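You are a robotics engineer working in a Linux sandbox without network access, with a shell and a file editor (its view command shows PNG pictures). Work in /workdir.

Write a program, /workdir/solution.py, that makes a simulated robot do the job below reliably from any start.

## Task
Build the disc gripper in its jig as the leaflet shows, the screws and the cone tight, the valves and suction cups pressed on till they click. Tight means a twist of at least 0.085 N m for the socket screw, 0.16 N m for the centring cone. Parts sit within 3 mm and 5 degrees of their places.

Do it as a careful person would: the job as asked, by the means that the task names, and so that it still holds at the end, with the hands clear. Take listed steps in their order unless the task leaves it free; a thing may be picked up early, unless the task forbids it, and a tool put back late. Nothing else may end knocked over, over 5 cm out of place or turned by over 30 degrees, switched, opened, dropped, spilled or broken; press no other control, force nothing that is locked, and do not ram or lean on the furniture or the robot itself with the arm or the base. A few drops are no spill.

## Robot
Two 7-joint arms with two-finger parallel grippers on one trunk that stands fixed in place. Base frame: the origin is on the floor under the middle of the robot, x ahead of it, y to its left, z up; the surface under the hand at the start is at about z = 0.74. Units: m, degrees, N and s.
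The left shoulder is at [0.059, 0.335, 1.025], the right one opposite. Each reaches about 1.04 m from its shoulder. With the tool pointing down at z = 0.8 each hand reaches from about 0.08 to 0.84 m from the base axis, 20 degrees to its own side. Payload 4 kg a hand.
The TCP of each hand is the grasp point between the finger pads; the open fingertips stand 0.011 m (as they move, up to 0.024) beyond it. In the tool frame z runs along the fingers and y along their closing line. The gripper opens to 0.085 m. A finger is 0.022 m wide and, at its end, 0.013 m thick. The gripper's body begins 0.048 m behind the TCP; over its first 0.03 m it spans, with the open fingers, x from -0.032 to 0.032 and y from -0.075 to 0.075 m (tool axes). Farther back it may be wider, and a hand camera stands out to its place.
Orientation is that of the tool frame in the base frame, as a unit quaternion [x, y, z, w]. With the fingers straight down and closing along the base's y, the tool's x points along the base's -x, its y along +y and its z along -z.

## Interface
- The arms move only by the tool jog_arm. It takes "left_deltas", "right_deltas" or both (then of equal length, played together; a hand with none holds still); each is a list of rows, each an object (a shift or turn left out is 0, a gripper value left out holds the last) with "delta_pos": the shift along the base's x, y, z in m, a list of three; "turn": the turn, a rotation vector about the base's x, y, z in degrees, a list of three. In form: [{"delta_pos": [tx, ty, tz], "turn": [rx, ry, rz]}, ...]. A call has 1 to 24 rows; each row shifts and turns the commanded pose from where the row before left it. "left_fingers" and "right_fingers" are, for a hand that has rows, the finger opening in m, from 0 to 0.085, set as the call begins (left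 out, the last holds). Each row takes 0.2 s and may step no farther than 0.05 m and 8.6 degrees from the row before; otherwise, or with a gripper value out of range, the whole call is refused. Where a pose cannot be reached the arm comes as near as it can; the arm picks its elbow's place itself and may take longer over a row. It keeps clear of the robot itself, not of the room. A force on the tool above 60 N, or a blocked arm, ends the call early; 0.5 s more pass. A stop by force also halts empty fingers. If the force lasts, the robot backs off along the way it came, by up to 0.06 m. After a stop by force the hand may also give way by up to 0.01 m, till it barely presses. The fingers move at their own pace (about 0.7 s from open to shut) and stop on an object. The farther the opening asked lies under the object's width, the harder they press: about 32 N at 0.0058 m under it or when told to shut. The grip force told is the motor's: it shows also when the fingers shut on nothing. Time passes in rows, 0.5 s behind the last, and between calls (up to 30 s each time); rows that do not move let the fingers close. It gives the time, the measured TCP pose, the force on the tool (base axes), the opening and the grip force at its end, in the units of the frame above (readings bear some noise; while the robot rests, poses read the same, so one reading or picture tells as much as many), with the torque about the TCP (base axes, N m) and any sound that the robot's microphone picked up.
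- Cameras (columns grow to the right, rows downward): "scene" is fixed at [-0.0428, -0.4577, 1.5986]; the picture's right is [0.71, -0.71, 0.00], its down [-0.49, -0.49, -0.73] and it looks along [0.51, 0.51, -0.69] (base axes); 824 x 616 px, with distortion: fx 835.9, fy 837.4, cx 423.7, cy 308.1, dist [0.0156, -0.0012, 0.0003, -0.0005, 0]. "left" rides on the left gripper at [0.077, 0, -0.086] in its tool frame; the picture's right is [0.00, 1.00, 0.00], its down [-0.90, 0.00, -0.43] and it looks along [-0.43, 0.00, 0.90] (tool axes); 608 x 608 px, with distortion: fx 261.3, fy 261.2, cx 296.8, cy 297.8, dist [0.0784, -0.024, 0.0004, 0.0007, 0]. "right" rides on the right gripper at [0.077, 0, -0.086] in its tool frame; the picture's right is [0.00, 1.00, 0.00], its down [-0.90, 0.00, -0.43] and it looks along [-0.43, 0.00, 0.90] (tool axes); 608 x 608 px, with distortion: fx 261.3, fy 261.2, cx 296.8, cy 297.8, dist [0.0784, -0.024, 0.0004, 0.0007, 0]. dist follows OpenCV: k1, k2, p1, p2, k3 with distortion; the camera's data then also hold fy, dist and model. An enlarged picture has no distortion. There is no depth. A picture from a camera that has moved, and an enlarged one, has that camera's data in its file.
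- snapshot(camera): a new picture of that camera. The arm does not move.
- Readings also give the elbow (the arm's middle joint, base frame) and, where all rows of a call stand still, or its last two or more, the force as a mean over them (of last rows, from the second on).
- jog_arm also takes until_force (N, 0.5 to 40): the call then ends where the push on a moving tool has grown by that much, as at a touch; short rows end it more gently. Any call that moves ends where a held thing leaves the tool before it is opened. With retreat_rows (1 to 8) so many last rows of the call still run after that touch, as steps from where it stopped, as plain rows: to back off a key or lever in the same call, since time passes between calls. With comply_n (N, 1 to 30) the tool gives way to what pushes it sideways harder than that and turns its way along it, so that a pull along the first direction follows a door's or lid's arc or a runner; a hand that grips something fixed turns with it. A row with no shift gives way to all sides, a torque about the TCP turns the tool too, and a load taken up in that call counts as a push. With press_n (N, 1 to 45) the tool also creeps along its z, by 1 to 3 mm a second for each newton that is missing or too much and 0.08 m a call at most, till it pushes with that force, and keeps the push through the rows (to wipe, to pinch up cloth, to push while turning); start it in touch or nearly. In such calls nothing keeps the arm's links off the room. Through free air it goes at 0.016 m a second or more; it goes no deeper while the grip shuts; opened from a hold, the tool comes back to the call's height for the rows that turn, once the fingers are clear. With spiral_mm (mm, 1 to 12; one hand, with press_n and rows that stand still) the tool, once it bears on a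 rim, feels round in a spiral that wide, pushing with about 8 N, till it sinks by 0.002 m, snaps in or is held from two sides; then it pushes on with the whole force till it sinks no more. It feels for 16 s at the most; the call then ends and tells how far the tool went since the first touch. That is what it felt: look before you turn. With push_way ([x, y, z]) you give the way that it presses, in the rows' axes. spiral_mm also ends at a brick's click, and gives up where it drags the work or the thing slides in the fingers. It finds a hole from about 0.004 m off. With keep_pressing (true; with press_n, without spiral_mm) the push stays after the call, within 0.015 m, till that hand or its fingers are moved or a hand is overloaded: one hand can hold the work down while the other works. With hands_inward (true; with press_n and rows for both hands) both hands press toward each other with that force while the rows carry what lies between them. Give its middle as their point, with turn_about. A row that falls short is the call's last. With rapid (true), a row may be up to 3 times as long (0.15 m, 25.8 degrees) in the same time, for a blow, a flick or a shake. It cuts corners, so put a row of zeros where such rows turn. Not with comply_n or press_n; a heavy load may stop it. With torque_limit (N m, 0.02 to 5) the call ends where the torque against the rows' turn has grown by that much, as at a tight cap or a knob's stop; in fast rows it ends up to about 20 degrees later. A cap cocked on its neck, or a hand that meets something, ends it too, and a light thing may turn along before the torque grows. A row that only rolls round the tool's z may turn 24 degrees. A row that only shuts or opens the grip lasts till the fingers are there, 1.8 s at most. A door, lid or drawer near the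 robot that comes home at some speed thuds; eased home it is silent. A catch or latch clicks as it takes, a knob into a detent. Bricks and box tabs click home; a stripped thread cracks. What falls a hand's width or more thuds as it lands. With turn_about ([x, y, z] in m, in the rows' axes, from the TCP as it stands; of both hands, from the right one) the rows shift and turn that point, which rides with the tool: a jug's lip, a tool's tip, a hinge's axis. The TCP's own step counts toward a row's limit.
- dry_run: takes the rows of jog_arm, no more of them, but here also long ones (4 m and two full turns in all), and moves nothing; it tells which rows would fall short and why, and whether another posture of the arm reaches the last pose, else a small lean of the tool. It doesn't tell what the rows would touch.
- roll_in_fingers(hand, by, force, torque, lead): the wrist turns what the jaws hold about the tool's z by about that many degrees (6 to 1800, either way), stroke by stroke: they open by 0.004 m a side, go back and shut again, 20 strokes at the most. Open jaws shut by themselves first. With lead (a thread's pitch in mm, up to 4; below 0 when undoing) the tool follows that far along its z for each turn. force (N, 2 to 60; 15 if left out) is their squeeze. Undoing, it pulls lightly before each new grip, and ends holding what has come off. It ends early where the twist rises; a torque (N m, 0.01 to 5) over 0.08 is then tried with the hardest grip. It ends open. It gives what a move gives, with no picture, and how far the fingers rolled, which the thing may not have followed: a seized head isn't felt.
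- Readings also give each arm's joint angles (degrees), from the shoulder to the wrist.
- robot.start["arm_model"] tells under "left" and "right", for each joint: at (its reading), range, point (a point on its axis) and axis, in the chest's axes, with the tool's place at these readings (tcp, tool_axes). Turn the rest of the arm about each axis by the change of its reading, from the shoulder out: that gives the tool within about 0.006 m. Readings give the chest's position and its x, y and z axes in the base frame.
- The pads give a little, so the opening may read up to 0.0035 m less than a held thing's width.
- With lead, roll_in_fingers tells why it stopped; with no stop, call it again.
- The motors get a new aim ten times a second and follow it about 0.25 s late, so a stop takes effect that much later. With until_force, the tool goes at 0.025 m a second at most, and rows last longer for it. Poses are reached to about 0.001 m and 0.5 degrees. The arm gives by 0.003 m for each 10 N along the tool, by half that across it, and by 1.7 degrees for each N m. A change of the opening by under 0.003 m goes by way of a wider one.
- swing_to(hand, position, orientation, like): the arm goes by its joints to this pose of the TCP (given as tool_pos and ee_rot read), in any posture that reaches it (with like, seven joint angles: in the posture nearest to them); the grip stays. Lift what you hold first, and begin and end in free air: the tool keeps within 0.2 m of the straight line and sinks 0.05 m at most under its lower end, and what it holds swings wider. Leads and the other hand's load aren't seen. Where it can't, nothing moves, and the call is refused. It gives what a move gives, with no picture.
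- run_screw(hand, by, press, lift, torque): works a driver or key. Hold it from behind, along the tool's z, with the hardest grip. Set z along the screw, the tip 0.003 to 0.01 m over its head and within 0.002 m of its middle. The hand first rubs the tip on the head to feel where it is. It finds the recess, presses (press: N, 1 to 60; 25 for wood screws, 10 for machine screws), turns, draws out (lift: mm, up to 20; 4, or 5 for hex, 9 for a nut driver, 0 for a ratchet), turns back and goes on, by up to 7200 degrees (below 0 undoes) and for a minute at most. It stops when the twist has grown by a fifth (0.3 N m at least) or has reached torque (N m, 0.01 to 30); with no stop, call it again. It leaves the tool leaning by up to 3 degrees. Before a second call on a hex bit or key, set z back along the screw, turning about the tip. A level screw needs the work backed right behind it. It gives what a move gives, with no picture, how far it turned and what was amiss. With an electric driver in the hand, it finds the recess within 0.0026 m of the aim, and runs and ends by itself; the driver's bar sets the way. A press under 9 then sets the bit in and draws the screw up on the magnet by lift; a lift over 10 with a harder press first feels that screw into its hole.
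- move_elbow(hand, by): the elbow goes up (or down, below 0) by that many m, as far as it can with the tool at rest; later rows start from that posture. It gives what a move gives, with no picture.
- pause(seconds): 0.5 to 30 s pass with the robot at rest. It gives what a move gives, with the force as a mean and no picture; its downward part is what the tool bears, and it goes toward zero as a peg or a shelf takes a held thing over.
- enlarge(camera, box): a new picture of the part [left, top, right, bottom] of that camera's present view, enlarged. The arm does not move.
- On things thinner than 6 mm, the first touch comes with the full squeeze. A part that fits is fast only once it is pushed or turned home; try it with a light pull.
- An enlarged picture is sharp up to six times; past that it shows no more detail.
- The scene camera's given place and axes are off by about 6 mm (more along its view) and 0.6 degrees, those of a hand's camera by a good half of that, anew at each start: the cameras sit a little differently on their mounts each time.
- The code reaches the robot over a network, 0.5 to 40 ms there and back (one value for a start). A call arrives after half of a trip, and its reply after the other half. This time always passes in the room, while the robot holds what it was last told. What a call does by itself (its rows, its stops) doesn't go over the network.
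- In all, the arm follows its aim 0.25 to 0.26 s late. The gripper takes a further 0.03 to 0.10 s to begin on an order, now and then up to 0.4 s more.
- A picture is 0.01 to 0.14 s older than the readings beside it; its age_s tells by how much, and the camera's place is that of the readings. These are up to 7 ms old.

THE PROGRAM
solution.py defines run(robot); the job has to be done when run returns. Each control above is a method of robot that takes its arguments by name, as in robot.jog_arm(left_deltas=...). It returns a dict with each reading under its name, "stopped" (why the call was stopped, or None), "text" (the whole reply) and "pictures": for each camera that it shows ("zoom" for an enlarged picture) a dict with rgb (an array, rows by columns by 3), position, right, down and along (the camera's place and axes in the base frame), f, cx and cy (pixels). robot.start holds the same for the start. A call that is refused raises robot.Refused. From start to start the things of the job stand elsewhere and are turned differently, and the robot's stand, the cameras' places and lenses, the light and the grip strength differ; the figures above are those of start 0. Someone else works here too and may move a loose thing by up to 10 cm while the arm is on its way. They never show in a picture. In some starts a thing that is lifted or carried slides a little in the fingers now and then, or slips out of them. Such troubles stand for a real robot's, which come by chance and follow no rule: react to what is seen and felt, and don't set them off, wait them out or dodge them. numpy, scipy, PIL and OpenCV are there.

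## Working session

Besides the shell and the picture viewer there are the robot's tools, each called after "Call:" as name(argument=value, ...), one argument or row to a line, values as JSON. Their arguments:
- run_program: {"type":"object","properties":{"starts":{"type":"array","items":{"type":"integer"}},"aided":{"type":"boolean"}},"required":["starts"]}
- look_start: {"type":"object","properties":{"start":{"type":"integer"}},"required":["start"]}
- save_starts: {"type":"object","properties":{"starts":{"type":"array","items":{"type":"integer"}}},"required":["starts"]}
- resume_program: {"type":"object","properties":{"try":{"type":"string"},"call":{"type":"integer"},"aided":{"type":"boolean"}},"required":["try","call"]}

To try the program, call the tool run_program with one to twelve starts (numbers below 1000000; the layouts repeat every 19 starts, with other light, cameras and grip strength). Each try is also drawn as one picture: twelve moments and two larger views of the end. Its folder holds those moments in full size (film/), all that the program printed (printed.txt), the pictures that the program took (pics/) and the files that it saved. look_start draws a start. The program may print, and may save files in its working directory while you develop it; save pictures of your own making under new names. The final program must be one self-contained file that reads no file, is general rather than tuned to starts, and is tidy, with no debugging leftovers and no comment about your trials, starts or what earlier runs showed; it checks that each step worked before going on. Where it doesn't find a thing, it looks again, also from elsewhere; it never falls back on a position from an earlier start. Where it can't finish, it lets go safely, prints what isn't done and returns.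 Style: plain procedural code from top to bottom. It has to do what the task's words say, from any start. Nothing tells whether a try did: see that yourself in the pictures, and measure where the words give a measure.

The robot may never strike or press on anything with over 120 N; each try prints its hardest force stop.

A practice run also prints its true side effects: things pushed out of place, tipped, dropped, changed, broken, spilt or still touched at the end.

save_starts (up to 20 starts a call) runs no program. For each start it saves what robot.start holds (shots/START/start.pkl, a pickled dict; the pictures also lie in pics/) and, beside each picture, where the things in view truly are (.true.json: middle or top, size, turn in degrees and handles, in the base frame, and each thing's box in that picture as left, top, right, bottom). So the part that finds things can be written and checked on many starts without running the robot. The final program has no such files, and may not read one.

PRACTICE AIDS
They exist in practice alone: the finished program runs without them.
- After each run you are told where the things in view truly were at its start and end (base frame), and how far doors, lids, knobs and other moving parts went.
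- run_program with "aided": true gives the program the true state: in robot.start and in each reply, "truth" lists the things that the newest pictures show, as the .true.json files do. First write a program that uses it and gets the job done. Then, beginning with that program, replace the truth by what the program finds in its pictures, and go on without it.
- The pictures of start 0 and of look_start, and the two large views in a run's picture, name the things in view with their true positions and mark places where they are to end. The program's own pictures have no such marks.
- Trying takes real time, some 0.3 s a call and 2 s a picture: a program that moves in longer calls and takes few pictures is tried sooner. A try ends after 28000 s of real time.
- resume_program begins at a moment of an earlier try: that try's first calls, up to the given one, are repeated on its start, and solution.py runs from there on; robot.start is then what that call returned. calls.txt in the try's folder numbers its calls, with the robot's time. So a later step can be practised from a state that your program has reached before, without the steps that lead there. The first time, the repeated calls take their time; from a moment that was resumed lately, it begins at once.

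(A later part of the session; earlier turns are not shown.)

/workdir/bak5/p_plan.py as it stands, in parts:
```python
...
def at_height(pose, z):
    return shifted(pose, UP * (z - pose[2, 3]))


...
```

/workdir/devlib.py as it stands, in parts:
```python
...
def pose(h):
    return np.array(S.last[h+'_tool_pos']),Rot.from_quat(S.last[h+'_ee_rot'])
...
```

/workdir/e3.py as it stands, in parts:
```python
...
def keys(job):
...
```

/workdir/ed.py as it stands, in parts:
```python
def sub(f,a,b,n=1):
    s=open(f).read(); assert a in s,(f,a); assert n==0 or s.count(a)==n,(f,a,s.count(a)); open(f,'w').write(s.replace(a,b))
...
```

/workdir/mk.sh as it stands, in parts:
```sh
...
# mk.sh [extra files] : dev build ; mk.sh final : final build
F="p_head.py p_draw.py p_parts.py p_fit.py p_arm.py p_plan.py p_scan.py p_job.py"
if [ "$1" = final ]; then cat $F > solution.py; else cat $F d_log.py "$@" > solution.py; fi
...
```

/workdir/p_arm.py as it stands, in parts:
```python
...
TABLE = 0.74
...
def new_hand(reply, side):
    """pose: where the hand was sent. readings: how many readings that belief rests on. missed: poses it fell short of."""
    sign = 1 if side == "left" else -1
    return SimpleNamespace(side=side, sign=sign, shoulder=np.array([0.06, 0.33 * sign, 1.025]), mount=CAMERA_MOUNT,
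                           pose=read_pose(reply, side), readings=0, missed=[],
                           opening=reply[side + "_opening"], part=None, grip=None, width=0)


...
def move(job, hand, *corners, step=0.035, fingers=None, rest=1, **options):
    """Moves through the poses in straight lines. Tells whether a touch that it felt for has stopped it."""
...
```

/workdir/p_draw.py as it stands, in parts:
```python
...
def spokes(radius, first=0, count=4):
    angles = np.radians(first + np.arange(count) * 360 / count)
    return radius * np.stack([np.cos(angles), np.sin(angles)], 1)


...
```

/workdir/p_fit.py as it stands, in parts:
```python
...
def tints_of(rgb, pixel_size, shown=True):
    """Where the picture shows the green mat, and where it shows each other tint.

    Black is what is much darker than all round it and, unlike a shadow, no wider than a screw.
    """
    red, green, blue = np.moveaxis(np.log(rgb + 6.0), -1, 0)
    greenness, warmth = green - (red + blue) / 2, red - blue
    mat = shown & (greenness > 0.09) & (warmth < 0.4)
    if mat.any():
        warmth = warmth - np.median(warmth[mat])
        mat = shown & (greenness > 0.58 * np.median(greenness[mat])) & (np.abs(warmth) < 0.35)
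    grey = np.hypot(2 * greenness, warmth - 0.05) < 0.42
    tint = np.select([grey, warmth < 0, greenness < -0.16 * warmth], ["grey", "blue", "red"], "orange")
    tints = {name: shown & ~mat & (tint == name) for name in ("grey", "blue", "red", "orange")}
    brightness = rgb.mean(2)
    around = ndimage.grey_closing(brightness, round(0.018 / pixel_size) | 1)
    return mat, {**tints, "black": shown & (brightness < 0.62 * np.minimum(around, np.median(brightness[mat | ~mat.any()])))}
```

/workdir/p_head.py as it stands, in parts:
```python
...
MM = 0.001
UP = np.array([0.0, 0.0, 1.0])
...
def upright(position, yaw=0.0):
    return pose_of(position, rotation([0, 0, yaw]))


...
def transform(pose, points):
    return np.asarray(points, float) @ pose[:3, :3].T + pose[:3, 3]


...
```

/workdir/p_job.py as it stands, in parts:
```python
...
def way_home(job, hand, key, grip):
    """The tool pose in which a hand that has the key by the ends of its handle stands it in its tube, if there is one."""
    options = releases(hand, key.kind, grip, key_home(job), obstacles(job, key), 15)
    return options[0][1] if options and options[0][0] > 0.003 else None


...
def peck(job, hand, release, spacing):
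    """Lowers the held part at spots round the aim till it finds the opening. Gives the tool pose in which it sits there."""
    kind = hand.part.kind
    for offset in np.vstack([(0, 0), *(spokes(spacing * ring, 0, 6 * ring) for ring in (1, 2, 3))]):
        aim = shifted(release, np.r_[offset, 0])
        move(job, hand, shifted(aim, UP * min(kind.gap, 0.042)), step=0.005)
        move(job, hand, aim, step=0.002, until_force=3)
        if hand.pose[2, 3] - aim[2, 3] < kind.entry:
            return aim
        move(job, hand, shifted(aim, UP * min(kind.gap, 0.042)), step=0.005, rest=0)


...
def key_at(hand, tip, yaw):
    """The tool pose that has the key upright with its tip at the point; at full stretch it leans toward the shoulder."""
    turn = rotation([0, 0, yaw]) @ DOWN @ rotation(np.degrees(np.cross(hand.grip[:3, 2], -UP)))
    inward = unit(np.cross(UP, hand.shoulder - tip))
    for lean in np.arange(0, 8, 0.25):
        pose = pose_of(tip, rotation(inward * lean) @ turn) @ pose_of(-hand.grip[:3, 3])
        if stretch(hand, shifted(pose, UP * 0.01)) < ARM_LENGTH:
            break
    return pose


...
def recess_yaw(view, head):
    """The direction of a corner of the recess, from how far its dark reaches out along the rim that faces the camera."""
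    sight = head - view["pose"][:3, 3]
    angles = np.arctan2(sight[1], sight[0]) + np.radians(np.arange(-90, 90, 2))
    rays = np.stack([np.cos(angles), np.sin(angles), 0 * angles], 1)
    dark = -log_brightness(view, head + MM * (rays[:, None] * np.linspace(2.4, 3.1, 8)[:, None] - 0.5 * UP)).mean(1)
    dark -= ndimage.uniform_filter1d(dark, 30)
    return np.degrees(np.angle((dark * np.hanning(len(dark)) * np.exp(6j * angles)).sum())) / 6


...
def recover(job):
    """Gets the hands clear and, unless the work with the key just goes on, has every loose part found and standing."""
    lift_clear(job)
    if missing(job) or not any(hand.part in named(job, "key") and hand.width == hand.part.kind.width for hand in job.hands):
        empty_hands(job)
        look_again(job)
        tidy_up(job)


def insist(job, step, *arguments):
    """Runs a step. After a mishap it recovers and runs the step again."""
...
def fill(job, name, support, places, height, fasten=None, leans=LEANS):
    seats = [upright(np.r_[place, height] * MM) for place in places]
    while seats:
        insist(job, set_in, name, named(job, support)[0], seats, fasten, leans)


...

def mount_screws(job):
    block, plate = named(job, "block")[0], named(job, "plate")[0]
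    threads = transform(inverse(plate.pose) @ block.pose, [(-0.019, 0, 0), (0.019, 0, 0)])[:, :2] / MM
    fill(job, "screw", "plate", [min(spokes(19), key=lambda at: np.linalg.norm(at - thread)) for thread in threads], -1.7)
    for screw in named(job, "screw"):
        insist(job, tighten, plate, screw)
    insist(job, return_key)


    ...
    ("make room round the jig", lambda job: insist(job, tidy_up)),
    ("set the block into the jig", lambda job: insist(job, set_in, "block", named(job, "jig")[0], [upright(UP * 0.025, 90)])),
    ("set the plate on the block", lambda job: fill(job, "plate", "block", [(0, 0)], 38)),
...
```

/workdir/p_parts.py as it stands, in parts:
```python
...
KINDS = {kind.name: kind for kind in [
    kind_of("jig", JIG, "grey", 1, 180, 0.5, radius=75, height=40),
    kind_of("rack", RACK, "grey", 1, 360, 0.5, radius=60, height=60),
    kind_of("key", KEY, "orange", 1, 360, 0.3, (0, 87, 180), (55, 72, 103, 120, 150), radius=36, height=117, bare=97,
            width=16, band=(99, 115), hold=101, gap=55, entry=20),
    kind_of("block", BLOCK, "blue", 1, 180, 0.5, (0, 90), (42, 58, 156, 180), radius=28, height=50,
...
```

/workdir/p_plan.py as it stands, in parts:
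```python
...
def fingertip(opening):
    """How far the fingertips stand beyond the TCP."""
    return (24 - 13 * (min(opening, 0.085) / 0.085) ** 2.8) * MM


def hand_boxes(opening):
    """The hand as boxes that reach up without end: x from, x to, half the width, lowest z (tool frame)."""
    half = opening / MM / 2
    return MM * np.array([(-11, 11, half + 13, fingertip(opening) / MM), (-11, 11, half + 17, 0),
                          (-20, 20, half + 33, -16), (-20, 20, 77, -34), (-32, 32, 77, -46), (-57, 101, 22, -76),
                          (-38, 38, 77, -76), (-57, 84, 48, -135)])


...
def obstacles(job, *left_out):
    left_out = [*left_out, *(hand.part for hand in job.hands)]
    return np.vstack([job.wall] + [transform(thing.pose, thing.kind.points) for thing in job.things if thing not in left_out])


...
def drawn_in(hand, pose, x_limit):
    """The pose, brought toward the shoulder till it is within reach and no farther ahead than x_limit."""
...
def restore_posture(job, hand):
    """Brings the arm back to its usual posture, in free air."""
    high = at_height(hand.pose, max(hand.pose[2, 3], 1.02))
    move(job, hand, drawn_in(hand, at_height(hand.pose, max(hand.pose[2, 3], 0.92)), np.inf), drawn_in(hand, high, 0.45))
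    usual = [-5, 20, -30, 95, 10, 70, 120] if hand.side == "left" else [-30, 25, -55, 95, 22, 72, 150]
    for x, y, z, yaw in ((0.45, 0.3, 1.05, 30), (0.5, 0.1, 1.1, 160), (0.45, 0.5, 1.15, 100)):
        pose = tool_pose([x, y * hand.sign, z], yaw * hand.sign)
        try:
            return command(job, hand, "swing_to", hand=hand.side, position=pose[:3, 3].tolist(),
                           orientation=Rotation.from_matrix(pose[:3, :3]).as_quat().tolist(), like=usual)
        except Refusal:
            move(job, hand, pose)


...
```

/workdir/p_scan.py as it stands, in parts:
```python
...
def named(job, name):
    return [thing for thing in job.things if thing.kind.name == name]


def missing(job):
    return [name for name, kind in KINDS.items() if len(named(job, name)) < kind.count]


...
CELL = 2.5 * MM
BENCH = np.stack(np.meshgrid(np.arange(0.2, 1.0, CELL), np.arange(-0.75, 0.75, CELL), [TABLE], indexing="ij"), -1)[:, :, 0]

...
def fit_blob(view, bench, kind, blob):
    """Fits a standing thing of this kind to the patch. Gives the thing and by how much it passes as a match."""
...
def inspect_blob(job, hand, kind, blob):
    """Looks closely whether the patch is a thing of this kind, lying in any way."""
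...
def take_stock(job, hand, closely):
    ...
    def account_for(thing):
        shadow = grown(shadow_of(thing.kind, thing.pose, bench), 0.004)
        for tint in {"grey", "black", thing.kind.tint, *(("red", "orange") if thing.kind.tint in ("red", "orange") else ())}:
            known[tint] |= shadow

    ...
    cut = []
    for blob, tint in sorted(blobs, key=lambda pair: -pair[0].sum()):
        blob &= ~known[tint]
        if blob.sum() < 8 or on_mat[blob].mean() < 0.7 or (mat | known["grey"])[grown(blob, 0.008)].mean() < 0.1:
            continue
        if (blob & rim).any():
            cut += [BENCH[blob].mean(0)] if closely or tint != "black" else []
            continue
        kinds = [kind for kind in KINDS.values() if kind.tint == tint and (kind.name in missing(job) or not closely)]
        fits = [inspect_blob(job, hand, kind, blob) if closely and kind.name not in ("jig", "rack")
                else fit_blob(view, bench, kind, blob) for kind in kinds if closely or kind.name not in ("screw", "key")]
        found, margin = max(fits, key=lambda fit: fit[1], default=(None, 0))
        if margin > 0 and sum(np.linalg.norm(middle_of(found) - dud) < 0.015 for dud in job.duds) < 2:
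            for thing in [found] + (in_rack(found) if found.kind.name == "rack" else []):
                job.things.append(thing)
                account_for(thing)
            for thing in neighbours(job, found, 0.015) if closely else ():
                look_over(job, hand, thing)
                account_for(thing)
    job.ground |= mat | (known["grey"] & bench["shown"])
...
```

```bash
cd /workdir && cat > ed21.py <<'E'
from ed import *
sub('p_arm.py','"""pose: where the hand was sent. readings: how many readings that belief rests on. missed: poses it fell short of."""','"""pose: where the hand is thought to be. readings: how many that rests on. missed: poses it fell short of."""')
sub('p_fit.py','''    return mat, {**tints, "black": shown & (brightness < 0.62 * np.minimum(around, np.median(brightness[mat | ~mat.any()])))}''',
'''    tints["black"] = shown & (brightness < 0.62 * np.minimum(around, np.median(brightness[mat | ~mat.any()])))
    return mat, tints''')
sub('p_job.py','''"""The tool pose in which a hand that has the key by the ends of its handle stands it in its tube, if there is one."""''','''"""The tool pose, if there is one, in which a hand with this grip on the key stands it in its tube."""''')
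sub('p_job.py','''"""Lowers the held part at spots round the aim till it finds the opening. Gives the tool pose in which it sits there."""''','''"""Lowers the held part at spots round the aim till it finds the opening. Gives the tool pose there, or None."""''')
sub('p_job.py','''at full stretch it leans toward the shoulder."""''','''at full stretch it leans inward."""''')
sub('p_job.py','''"""The direction of a corner of the recess, from how far its dark reaches out along the rim that faces the camera."""''','''"""The direction of a corner of the recess, from how far its dark reaches out on the side facing the camera."""''')
sub('p_job.py','''    if missing(job) or not any(hand.part in named(job, "key") and hand.width == hand.part.kind.width for hand in job.hands):
''','''    key_ready = any(hand.part in named(job, "key") and hand.width == hand.part.kind.width for hand in job.hands)
    if missing(job) or not key_ready:
''')
sub('p_job.py','''    fill(job, "screw", "plate", [min(spokes(19), key=lambda at: np.linalg.norm(at - thread)) for thread in threads], -1.7)
''','''    holes = [min(spokes(19), key=lambda at: np.linalg.norm(at - thread)) for thread in threads]
    fill(job, "screw", "plate", holes, -1.7)
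''')
sub('p_job.py','''def mount_screws(job):''','''def mount_block(job):
    insist(job, set_in, "block", named(job, "jig")[0], [upright(UP * 0.025, 90)])


def mount_screws(job):''')
sub('p_job.py','''lambda job: insist(job, set_in, "block", named(job, "jig")[0], [upright(UP * 0.025, 90)])),''','''mount_block),''')
sub('p_plan.py','''    half = opening / MM / 2
    sides = [(22, half, half + 7, -16, fingertip(opening) / MM), (22, half + 7, half + 18, -40, fingertip(opening) / MM - 7),
''','''    half, tip = opening / MM / 2, fingertip(opening) / MM
    sides = [(22, half, half + 7, -16, tip), (22, half + 7, half + 18, -40, tip - 7),
''')
sub('p_plan.py','''    return np.vstack([job.wall] + [transform(thing.pose, thing.kind.points) for thing in job.things if thing not in left_out])
''','''    things = [thing for thing in job.things if thing not in left_out]
    return np.vstack([job.wall] + [transform(thing.pose, thing.kind.points) for thing in things])
''')
sub('p_plan.py','''    high = at_height(hand.pose, max(hand.pose[2, 3], 1.02))
    move(job, hand, drawn_in(hand, at_height(hand.pose, max(hand.pose[2, 3], 0.92)), np.inf), drawn_in(hand, high, 0.45))
''','''    clear, high = (at_height(hand.pose, max(hand.pose[2, 3], z)) for z in (0.92, 1.02))
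    move(job, hand, drawn_in(hand, clear, np.inf), drawn_in(hand, high, 0.45))
''')
sub('p_scan.py','''BENCH = np.stack(np.meshgrid(np.arange(0.2, 1.0, CELL), np.arange(-0.75, 0.75, CELL), [TABLE], indexing="ij"), -1)[:, :, 0]''',
'''BENCH = np.stack(np.broadcast_arrays(np.arange(0.2, 1.0, CELL)[:, None], np.arange(-0.75, 0.75, CELL), TABLE), -1)''')
sub('p_scan.py','''        for tint in {"grey", "black", thing.kind.tint, *(("red", "orange") if thing.kind.tint in ("red", "orange") else ())}:
''','''        own = {"red", "orange"} if thing.kind.tint in ("red", "orange") else {thing.kind.tint}
        for tint in own | {"grey", "black"}:
''')
sub('p_scan.py','''        kinds = [kind for kind in KINDS.values() if kind.tint == tint and (kind.name in missing(job) or not closely)]
        fits = [inspect_blob(job, hand, kind, blob) if closely and kind.name not in ("jig", "rack")
                else fit_blob(view, bench, kind, blob) for kind in kinds if closely or kind.name not in ("screw", "key")]
''','''        wanted = missing(job) if closely else KINDS.keys() - {"screw", "key"}
        kinds = [kind for kind in KINDS.values() if kind.tint == tint and kind.name in wanted]
        fits = [inspect_blob(job, hand, kind, blob) if closely and kind.name not in ("jig", "rack")
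                else fit_blob(view, bench, kind, blob) for kind in kinds]
''')
E
python3 - <<'E'
import numpy as np
CELL=.0025;TABLE=.74
a=np.stack(np.meshgrid(np.arange(0.2, 1.0, CELL), np.arange(-0.75, 0.75, CELL), [TABLE], indexing="ij"), -1)[:, :, 0]
b=np.stack(np.broadcast_arrays(np.arange(0.2, 1.0, CELL)[:, None], np.arange(-0.75, 0.75, CELL), TABLE), -1)
print(a.shape,b.shape,(a==b).all())
E
python3 ed21.py && ./mk.sh final | grep -v "unused local"; cat p_draw.py; sed -n 1,214p p_fit.py
```

```text
(320, 600, 3) (320, 600, 3) True
unused: []
long: [] lines 2102
build ok

# ---------------------------------------------------------------- drawings of the parts (mm)

def stencil(polygon):
    """A raster of the polygon's inside, for quick tests of what a solid hides."""
    polygon = np.asarray(polygon, float)
    cell = max(0.1, np.ptp(polygon, axis=0).max() / 600)
    low = polygon.min(0) - 3 * cell
    width, height = (np.ptp(polygon, axis=0) / cell).astype(int) + 7
    mask = np.zeros((height, width), np.uint8)
    cv2.fillPoly(mask, [np.round((polygon - low) / cell).astype(np.int32)], 1)
    return cv2.erode(mask, np.ones((5, 5), np.uint8)) > 0, low, cell


def lathe(profile, at=(0, 0), rings=None):
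    """A turned solid from (radius, z) points, bottom up; rings lists the points that show as edges."""
    profile = np.array(profile, float)
    section = np.vstack([profile, profile[::-1] * [-1, 1]])
    return {"profile": profile, "at": np.array(at, float), "stencil": stencil(section),
            "rings": profile if rings is None else profile[list(rings)]}


def prism(corners, bottom, top, edges="top bottom sides"):
    return {"corners": np.array(corners, float), "bottom": bottom, "top": top, "edges": edges,
            "stencil": stencil(corners)}


def oblong(size_x, size_y, at=(0, 0)):
    return np.array([(1, 1), (-1, 1), (-1, -1), (1, -1)]) * [size_x / 2, size_y / 2] + at


def hole(radius, z, at=(0, 0)):
    return {"rings": np.array([(radius, z)], float), "at": np.array(at, float)}


def pocket(corners, z):
    return {"corners": np.array(corners, float), "bottom": z, "top": z, "edges": "top"}


def spokes(radius, first=0, count=4):
    angles = np.radians(first + np.arange(count) * 360 / count)
    return radius * np.stack([np.cos(angles), np.sin(angles)], 1)


def peg(radius, bottom, top, at, chamfer=1.0):
    return lathe([(radius, bottom), (radius, top - chamfer), (radius - chamfer, top)], at, rings=[2])


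def strokes(*ends, pieces=1):
    """Straight edges, each of which counts at least as many times as it has pieces."""
    marks = [np.linspace(a, b, pieces + 1) for a, b in ends]
    return {"lines": [line for points in marks for line in zip(points, points[1:])]}


def rounded_box(size, middle, radius):
    """A box with rounded edges, of which only the outline shows."""
    signs = np.array([(x, y, z) for x in (-1, 1) for y in (-1, 1) for z in (-1, 1)])
    bulges = radius * unit(np.array([(x, y, z) for x in (0, 1) for y in (0, 1) for z in (0, 1)][1:], float))
    return {"hull": (signs[:, None] * (np.array(size) / 2 - radius + bulges)).reshape(-1, 3) + middle}


def slices_of(drawing, spacing):
    """Level outlines that together fill the drawing's solids."""
    slices = []
    for shape in drawing:
        if "profile" in shape:
            for a, b in zip(shape["profile"], shape["profile"][1:]):
                slices += [np.c_[shape["at"] + spokes(radius, 0, 16), np.full(16, z)]
                           for radius, z in np.linspace(a, b, int(abs(b[1] - a[1]) / spacing) + 2)]
        elif "stencil" in shape:
            outline = np.vstack([np.linspace(a, b, int(np.linalg.norm(b - a) / 5) + 1, endpoint=False)
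                                 for a, b in zip(shape["corners"], np.roll(shape["corners"], -1, 0))])
            levels = np.linspace(shape["bottom"], shape["top"], int((shape["top"] - shape["bottom"]) / spacing) + 2)
            slices += [np.c_[outline, np.full(len(outline), z)] for z in levels]
    return slices

# ---------------------------------------------------------------- fitting a drawing to a picture

def hidden_by(drawing, points, eye):
    """Which points (mm, in the drawing's frame) its solids hide from the eye."""
    steps = np.r_[np.arange(0.6, 14, 0.6), np.arange(14, 60, 1.5), np.arange(60, 280, 5)]
    probes = points[:, None] + unit(eye - points)[:, None] * steps[:, None]
    hidden = np.zeros(len(points), bool)
    for shape in drawing:
        if "stencil" not in shape:
            continue
        if "profile" in shape:
            flat = np.stack([np.linalg.norm(probes[..., :2] - shape["at"], axis=-1), probes[..., 2]], -1)
            level = True
        else:
            flat = probes[..., :2]
            level = (probes[..., 2] > shape["bottom"] + 0.15) & (probes[..., 2] < shape["top"] - 0.15)
        mask, low, cell = shape["stencil"]
        index = np.clip(np.round((flat - low) / cell).astype(int), 0, np.array(mask.shape[::-1]) - 1)
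        hidden |= (mask[index[..., 1], index[..., 0]] & level).any(1)
    return hidden


def edges_of(drawing, eye, spacing):
    """Points and directions (mm) along the drawing's creases and along its outlines as seen from the eye."""
    points, ways, lines = [], [], []
    for shape in drawing:
        lines += shape.get("lines", [])
        for radius, z in shape.get("rings", []):
            around = spokes(1.0, 3, max(16, int(2 * np.pi * radius / spacing)))
            points.append(np.c_[shape["at"] + radius * around, np.full(len(around), z)])
            ways.append(np.c_[-around[:, 1], around[:, 0], np.zeros(len(around))])
        if "profile" in shape:
            toward = eye[:2] - shape["at"]
            for (r0, z0), (r1, z1) in zip(shape["profile"][:-1], shape["profile"][1:]):
                if z1 - z0 < 1.5:
                    continue
                grazing = (r0 + (r1 - r0) / (z1 - z0) * (eye[2] - z0)) / (np.linalg.norm(toward) + 1e-9)
                for side in (-1, 1) if abs(grazing) < 1 else ():
                    angle = np.arctan2(toward[1], toward[0]) + side * np.arccos(grazing)
                    out = np.array([np.cos(angle), np.sin(angle)])
                    lines.append((np.r_[shape["at"] + r0 * out, z0], np.r_[shape["at"] + r1 * out, z1]))
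        if "hull" in shape:
            rays = unit(shape["hull"] - eye)
            flat = rays @ np.linalg.svd(rays.mean(0, keepdims=True))[2].T
            rim = shape["hull"][cv2.convexHull(np.float32(flat[:, 1:] / flat[:, :1]), returnPoints=False).ravel()]
            lines += zip(rim, np.roll(rim, 1, 0))
        if "corners" in shape:
            for a, b in zip(shape["corners"], np.roll(shape["corners"], 1, 0)):
                for level in ("top", "bottom"):
                    if level in shape["edges"]:
                        lines.append((np.r_[a, shape[level]], np.r_[b, shape[level]]))
                if "sides" in shape["edges"]:
                    lines.append((np.r_[a, shape["bottom"]], np.r_[a, shape["top"]]))
    for a, b in lines:
        count = max(1, int(np.linalg.norm(b - a) / spacing))
        points.append(a + np.outer((np.arange(count) + 0.5) / count, b - a))
        ways.append(np.tile(unit(b - a), (count, 1)))
    return np.vstack(points), np.vstack(ways)


def project(view, points):
    local = transform(inverse(view["pose"]), points)
    return view["f"] * local[..., :2] / np.maximum(local[..., 2:], 1e-3) + view["centre"]


def ray_to_height(view, pixels, z):
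    flat = (np.asarray(pixels, float) - view["centre"]) / view["f"]
    rays = np.concatenate([flat, np.ones_like(flat[..., :1])], -1) @ view["pose"][:3, :3].T
    return view["pose"][:3, 3] + rays * (z - view["pose"][2, 3]) / np.minimum(rays[..., 2:], -1e-3)


def in_picture(view, pixels, border=3):
    return ((pixels > border) & (pixels < np.array(view["rgb"].shape[1::-1]) - 1 - border)).all(-1)


def log_brightness(view, points):
    pixels = project(view, points).astype(np.float32)
    return np.log(cv2.remap(view["rgb"], pixels[..., 0], pixels[..., 1], cv2.INTER_LINEAR).mean(2) + 8)


def seen_edges(view, drawing, pose, others, spacing):
    """The drawing's edge points and directions (m, own frame) that should show in the view."""
    eye = view["pose"][:3, 3]
    local_eye = transform(inverse(pose), eye) / MM
    points, ways = edges_of(drawing, local_eye, spacing)
    placed = transform(pose, points * MM)
    keep = in_picture(view, project(view, placed))
    keep[keep] = ~hidden_by(drawing, points[keep], local_eye)
    for other, other_pose in others:
        back = inverse(other_pose)
        keep[keep] = ~hidden_by(other, transform(back, placed[keep]) / MM, transform(back, eye) / MM)
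    return points[keep] * MM, ways[keep]


def pixels_and_normals(view, pose, points, ways):
    pixels = project(view, transform(pose, points))
    along = unit(project(view, transform(pose, points + 0.1 * MM * ways)) - pixels)
    return pixels, np.stack([-along[:, 1], along[:, 0]], 1)


def slopes_of(rgb, blur):
    """Colour gradients across and down the picture, relative to the brightness nearby."""
    smooth = cv2.GaussianBlur(rgb.astype(np.float32), (0, 0), blur)
    level = cv2.GaussianBlur(smooth.mean(2), (0, 0), 8 * blur)[..., None] + 20
    return [cv2.Sobel(smooth, cv2.CV_32F, *order) * (blur / 8) / level for order in ((1, 0), (0, 1))]


def edge_maps(view, shrink):
    """For twelve directions, how much each place of the shrunk picture looks like an edge across it."""
    small = cv2.resize(view["rgb"], None, fx=1 / shrink, fy=1 / shrink, interpolation=cv2.INTER_AREA)
    across, down = slopes_of(small, 0.9)
    strengths = [np.linalg.norm(across * np.cos(a) + down * np.sin(a), axis=2) for a in np.arange(12) * np.pi / 12]
    strengths = np.array([s / (s + 0.04) for s in strengths])
    return strengths - np.roll(strengths, 6, 0)


def search(view, drawing, poses, reach, others=(), level=True):
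    """The best match among the poses, each slid by up to reach (level, or square to the view)."""
    sketch = seen_edges(view, drawing, poses[0], (), 3.0)[0]
    if not len(sketch):
        return poses[0]
    middle = transform(poses[0], sketch.mean(0))
    depth = transform(inverse(view["pose"]), middle)[2]
    per_mm = view["f"] * MM / depth
    shrink = max(1, int(round(per_mm * 0.4)))
    span = int(reach / MM * per_mm / shrink) + 1
    maps = np.pad(edge_maps(view, shrink), ((0, 0), (span, span), (span, span)))
    best = (-np.inf, poses[0], np.zeros(2))
    for pose in poses:
        points, ways = seen_edges(view, drawing, pose, others, min(4.0 * shrink / per_mm, len(sketch) / 100))
        pixels, normals = pixels_and_normals(view, pose, points, ways)
        bins = np.round(np.arctan2(normals[:, 1], normals[:, 0]) / np.pi * 12).astype(int) % 12
        votes = np.zeros((2 * span + 1, 2 * span + 1), np.float32)
        for direction, (u, v) in zip(bins, ((pixels + 0.5) / shrink).astype(int)):
            window = maps[direction, v:v + 2 * span + 1, u:u + 2 * span + 1]
            if window.shape == votes.shape:
                votes += window
        votes /= len(points) + 10
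        if votes.max() > best[0]:
            v, u = np.unravel_index(votes.argmax(), votes.shape)
            best = (votes.max(), pose, np.array([u - span, v - span], float) * shrink)
    _, pose, slide = best
    if level:
        return shifted(pose, ray_to_height(view, project(view, middle) + slide, middle[2]) - middle)
    return shifted(pose, view["pose"][:3, :2] @ slide * depth / view["f"])


def refine(view, drawing, pose, spread, others=(), prior=None):
    """Draws the pose onto the picture's edges. spread is how far its six values may lie from the prior.

    Gives the pose and the share of the expected edges that were found in place.
    """
    if "slopes" not in view:
        view["slopes"] = slopes_of(view["rgb"], 1.2)
    prior = pose if prior is None else prior
    spread = np.asarray(spread, float)
    per_mm = view["f"] * MM / np.linalg.norm(pose[:3, 3] - view["pose"][:3, 3])
    share = 0.0
    for stage, width in enumerate((max(4.0, 0.9 * per_mm), max(3.0, 0.55 * per_mm), 3.0, 2.5, 2.5)):
        if stage in (0, 2):
            points, ways = seen_edges(view, drawing, pose, others, max(0.4, 4.0 / per_mm))
        if len(points) < 12:
            return pose, 0.0
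        pixels, normals = pixels_and_normals(view, pose, points, ways)
        offsets = np.arange(-int(2 * width), int(2 * width) + 1) * 0.75
        line = (pixels[:, None] + normals[:, None] * offsets[:, None]).astype(np.float32)
        across, down = (cv2.remap(s, line[..., 0], line[..., 1], cv2.INTER_LINEAR) for s in view["slopes"])
        nu, nv = normals[:, 0, None, None], normals[:, 1, None, None]
        strength = np.linalg.norm(across * nu + down * nv, axis=2)
        askew = np.linalg.norm(down * nu - across * nv, axis=2)
        inner = strength[:, 1:-1]
        peaks = (inner >= strength[:, :-2]) & (inner > strength[:, 2:]) & (inner > 1.5 * askew[:, 1:-1])
        worth = peaks * inner / (inner + 0.03)
        pick = np.argmax(worth * np.exp(-0.5 * (offsets[1:-1] / width) ** 2), 1)
        rows = np.arange(len(points))
        before, at, after = strength[rows, pick], strength[rows, pick + 1], strength[rows, pick + 2]
        found = offsets[pick + 1] + 0.375 * np.clip((after - before) / (2 * at - before - after + 1e-9), -1, 1)
        worth = worth[rows, pick]
        steps = np.diag([1e-5] * 3 + [0.01] * 3)
        moves = np.stack([((project(view, transform(nudged(pose, s), points)) - pixels) * normals).sum(1) / s.sum()
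                          for s in steps], 1) * spread
        start, change = difference(pose, prior) / spread, np.zeros(6)
        for _ in range(6):
            weights = 0.3 * worth / (1 + ((found - moves @ change) / (0.3 * width)) ** 2) ** 2
            normal = moves.T @ (moves * weights[:, None]) + np.eye(6)
            change = np.linalg.solve(normal, moves.T @ (weights * found) - start)
        pose = nudged(pose, change * spread)
        share = np.mean((worth > 0.2) & (np.abs(found - moves @ change) < max(1.3, 0.2 * per_mm)))
    return pose, share


def refine_from_round(view, drawing, pose, step, spread, others=()):
    """The best of the fits that begin at the pose and a step to each side of it, for things with close edges."""
    starts = [pose @ pose_of([x * step, y * step, 0]) for x, y in product((0, -1, 1), repeat=2)]
    return max((refine(view, drawing, start, spread, others) for start in starts), key=lambda fit: fit[1])


def silhouette(view, slices, pose, bare=0):
    """A picture of what the slices cover: 1 where they are tinted and 2 where they are bare."""
    picture = np.zeros(view["rgb"].shape[:2], np.uint8)
    pixels = np.round(project(view, transform(pose, np.vstack(slices) * MM)) * 16).astype(np.int32)
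    outlines = np.split(pixels, np.cumsum([len(outline) for outline in slices[:-1]]))
    heights = np.array([outline[0, 2] for outline in slices]) * MM
    for index in np.argsort(-np.abs(heights - transform(inverse(pose), view["pose"][:3, 3])[2])):
        cv2.fillPoly(picture, [outlines[index]], 2 if heights[index] < bare else 1, shift=4)
    return picture


def shrunk(view, size):
    scale = size / len(view["rgb"])
    return {"rgb": cv2.resize(view["rgb"], (size, size), interpolation=cv2.INTER_AREA), "pose": view["pose"],
            "f": view["f"] * scale, "centre": (view["centre"] + 0.5) * scale - 0.5}
```

```bash
cd /workdir; ls; cat mk.sh; wc -l solution.py
```

```text
ba.py
bak10
bak11
bak5
bak6
bak7
bak8
bak9
build.py
cov.py
d_log.py
d_truth.py
devlib.py
dp.py
dr.py
dv.py
e0.py
e1.py
e2.py
e3.py
e4.py
ed.py
ed10.py
ed11.py
ed12.py
ed13.py
ed14.py
ed15.py
ed16.py
ed17.py
ed18.py
ed20.py
ed21.py
ed9.py
ee.py
ft.py
gs.py
jj.py
kl.py
lib.py
lint.py
mk.sh
ml.py
mont.py
off.py
old_job.py
p_arm.py
p_draw.py
p_fit.py
p_head.py
p_job.py
p_parts.py
p_plan.py
p_scan.py
pf.py
pics
ra.py
rb.py
rc.py
rep.py
runs
shots
solution.py
sp.py
sp2.py
st.py
start0
sv.py
t1.py
t10.py
t2.py
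t3.py
t4.py
t5.py
t6.py
t7.py
t8.py
t9.py
tr.sh
trace.txt
tv.py
vt.py
x_drift.py
x_drop.py
x_drop2.py
x_key.py
x_lean.py
x_peck.py
x_slide.py
x_state.py
x_stick.py
x_stud.py
x_survey.py
#!/bin/bash
# mk.sh [extra files] : dev build ; mk.sh final : final build
F="p_head.py p_draw.py p_parts.py p_fit.py p_arm.py p_plan.py p_scan.py p_job.py"
if [ "$1" = final ]; then cat $F > solution.py; else cat $F d_log.py "$@" > solution.py; fi
if [ "$1" = final ]; then python3 lint.py f; else python3 lint.py; fi
2102 solution.py
```

```bash
cd /workdir; ./mk.sh final; python3 -c "import ast;ast.parse(open('solution.py').read());print('ok')"; md5sum solution.py; mkdir -p bak12; cp p_*.py solution.py bak12/
```

```text
unused local outline slices_of
unused local level slopes_of
unused local across edge_maps
unused local down edge_maps
unused local tint tints_of
unused local height route
unused local kind Thing
unused local pose Thing
unused local level Thing
unused local mounted Thing
unused local racked Thing
unused local doubtful Thing
unused local turns Thing
unused local x shows_coils
unused local y shows_coils
unused local rises measure
unused local wanted take_stock
unused local pinch grasps
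unused local ends plan
unused local tilts ways_to_rest
unused local width holds_of
unused local side ways_to_hold
unused local plate finished_work
unused local points line_up
unused local tip turn_key
unused local axis turn_key
unused local seat set_in
unused: []
long: [] lines 2102
build ok
ok
c96188dd66b553fde02715186098f6e3  solution.py
```

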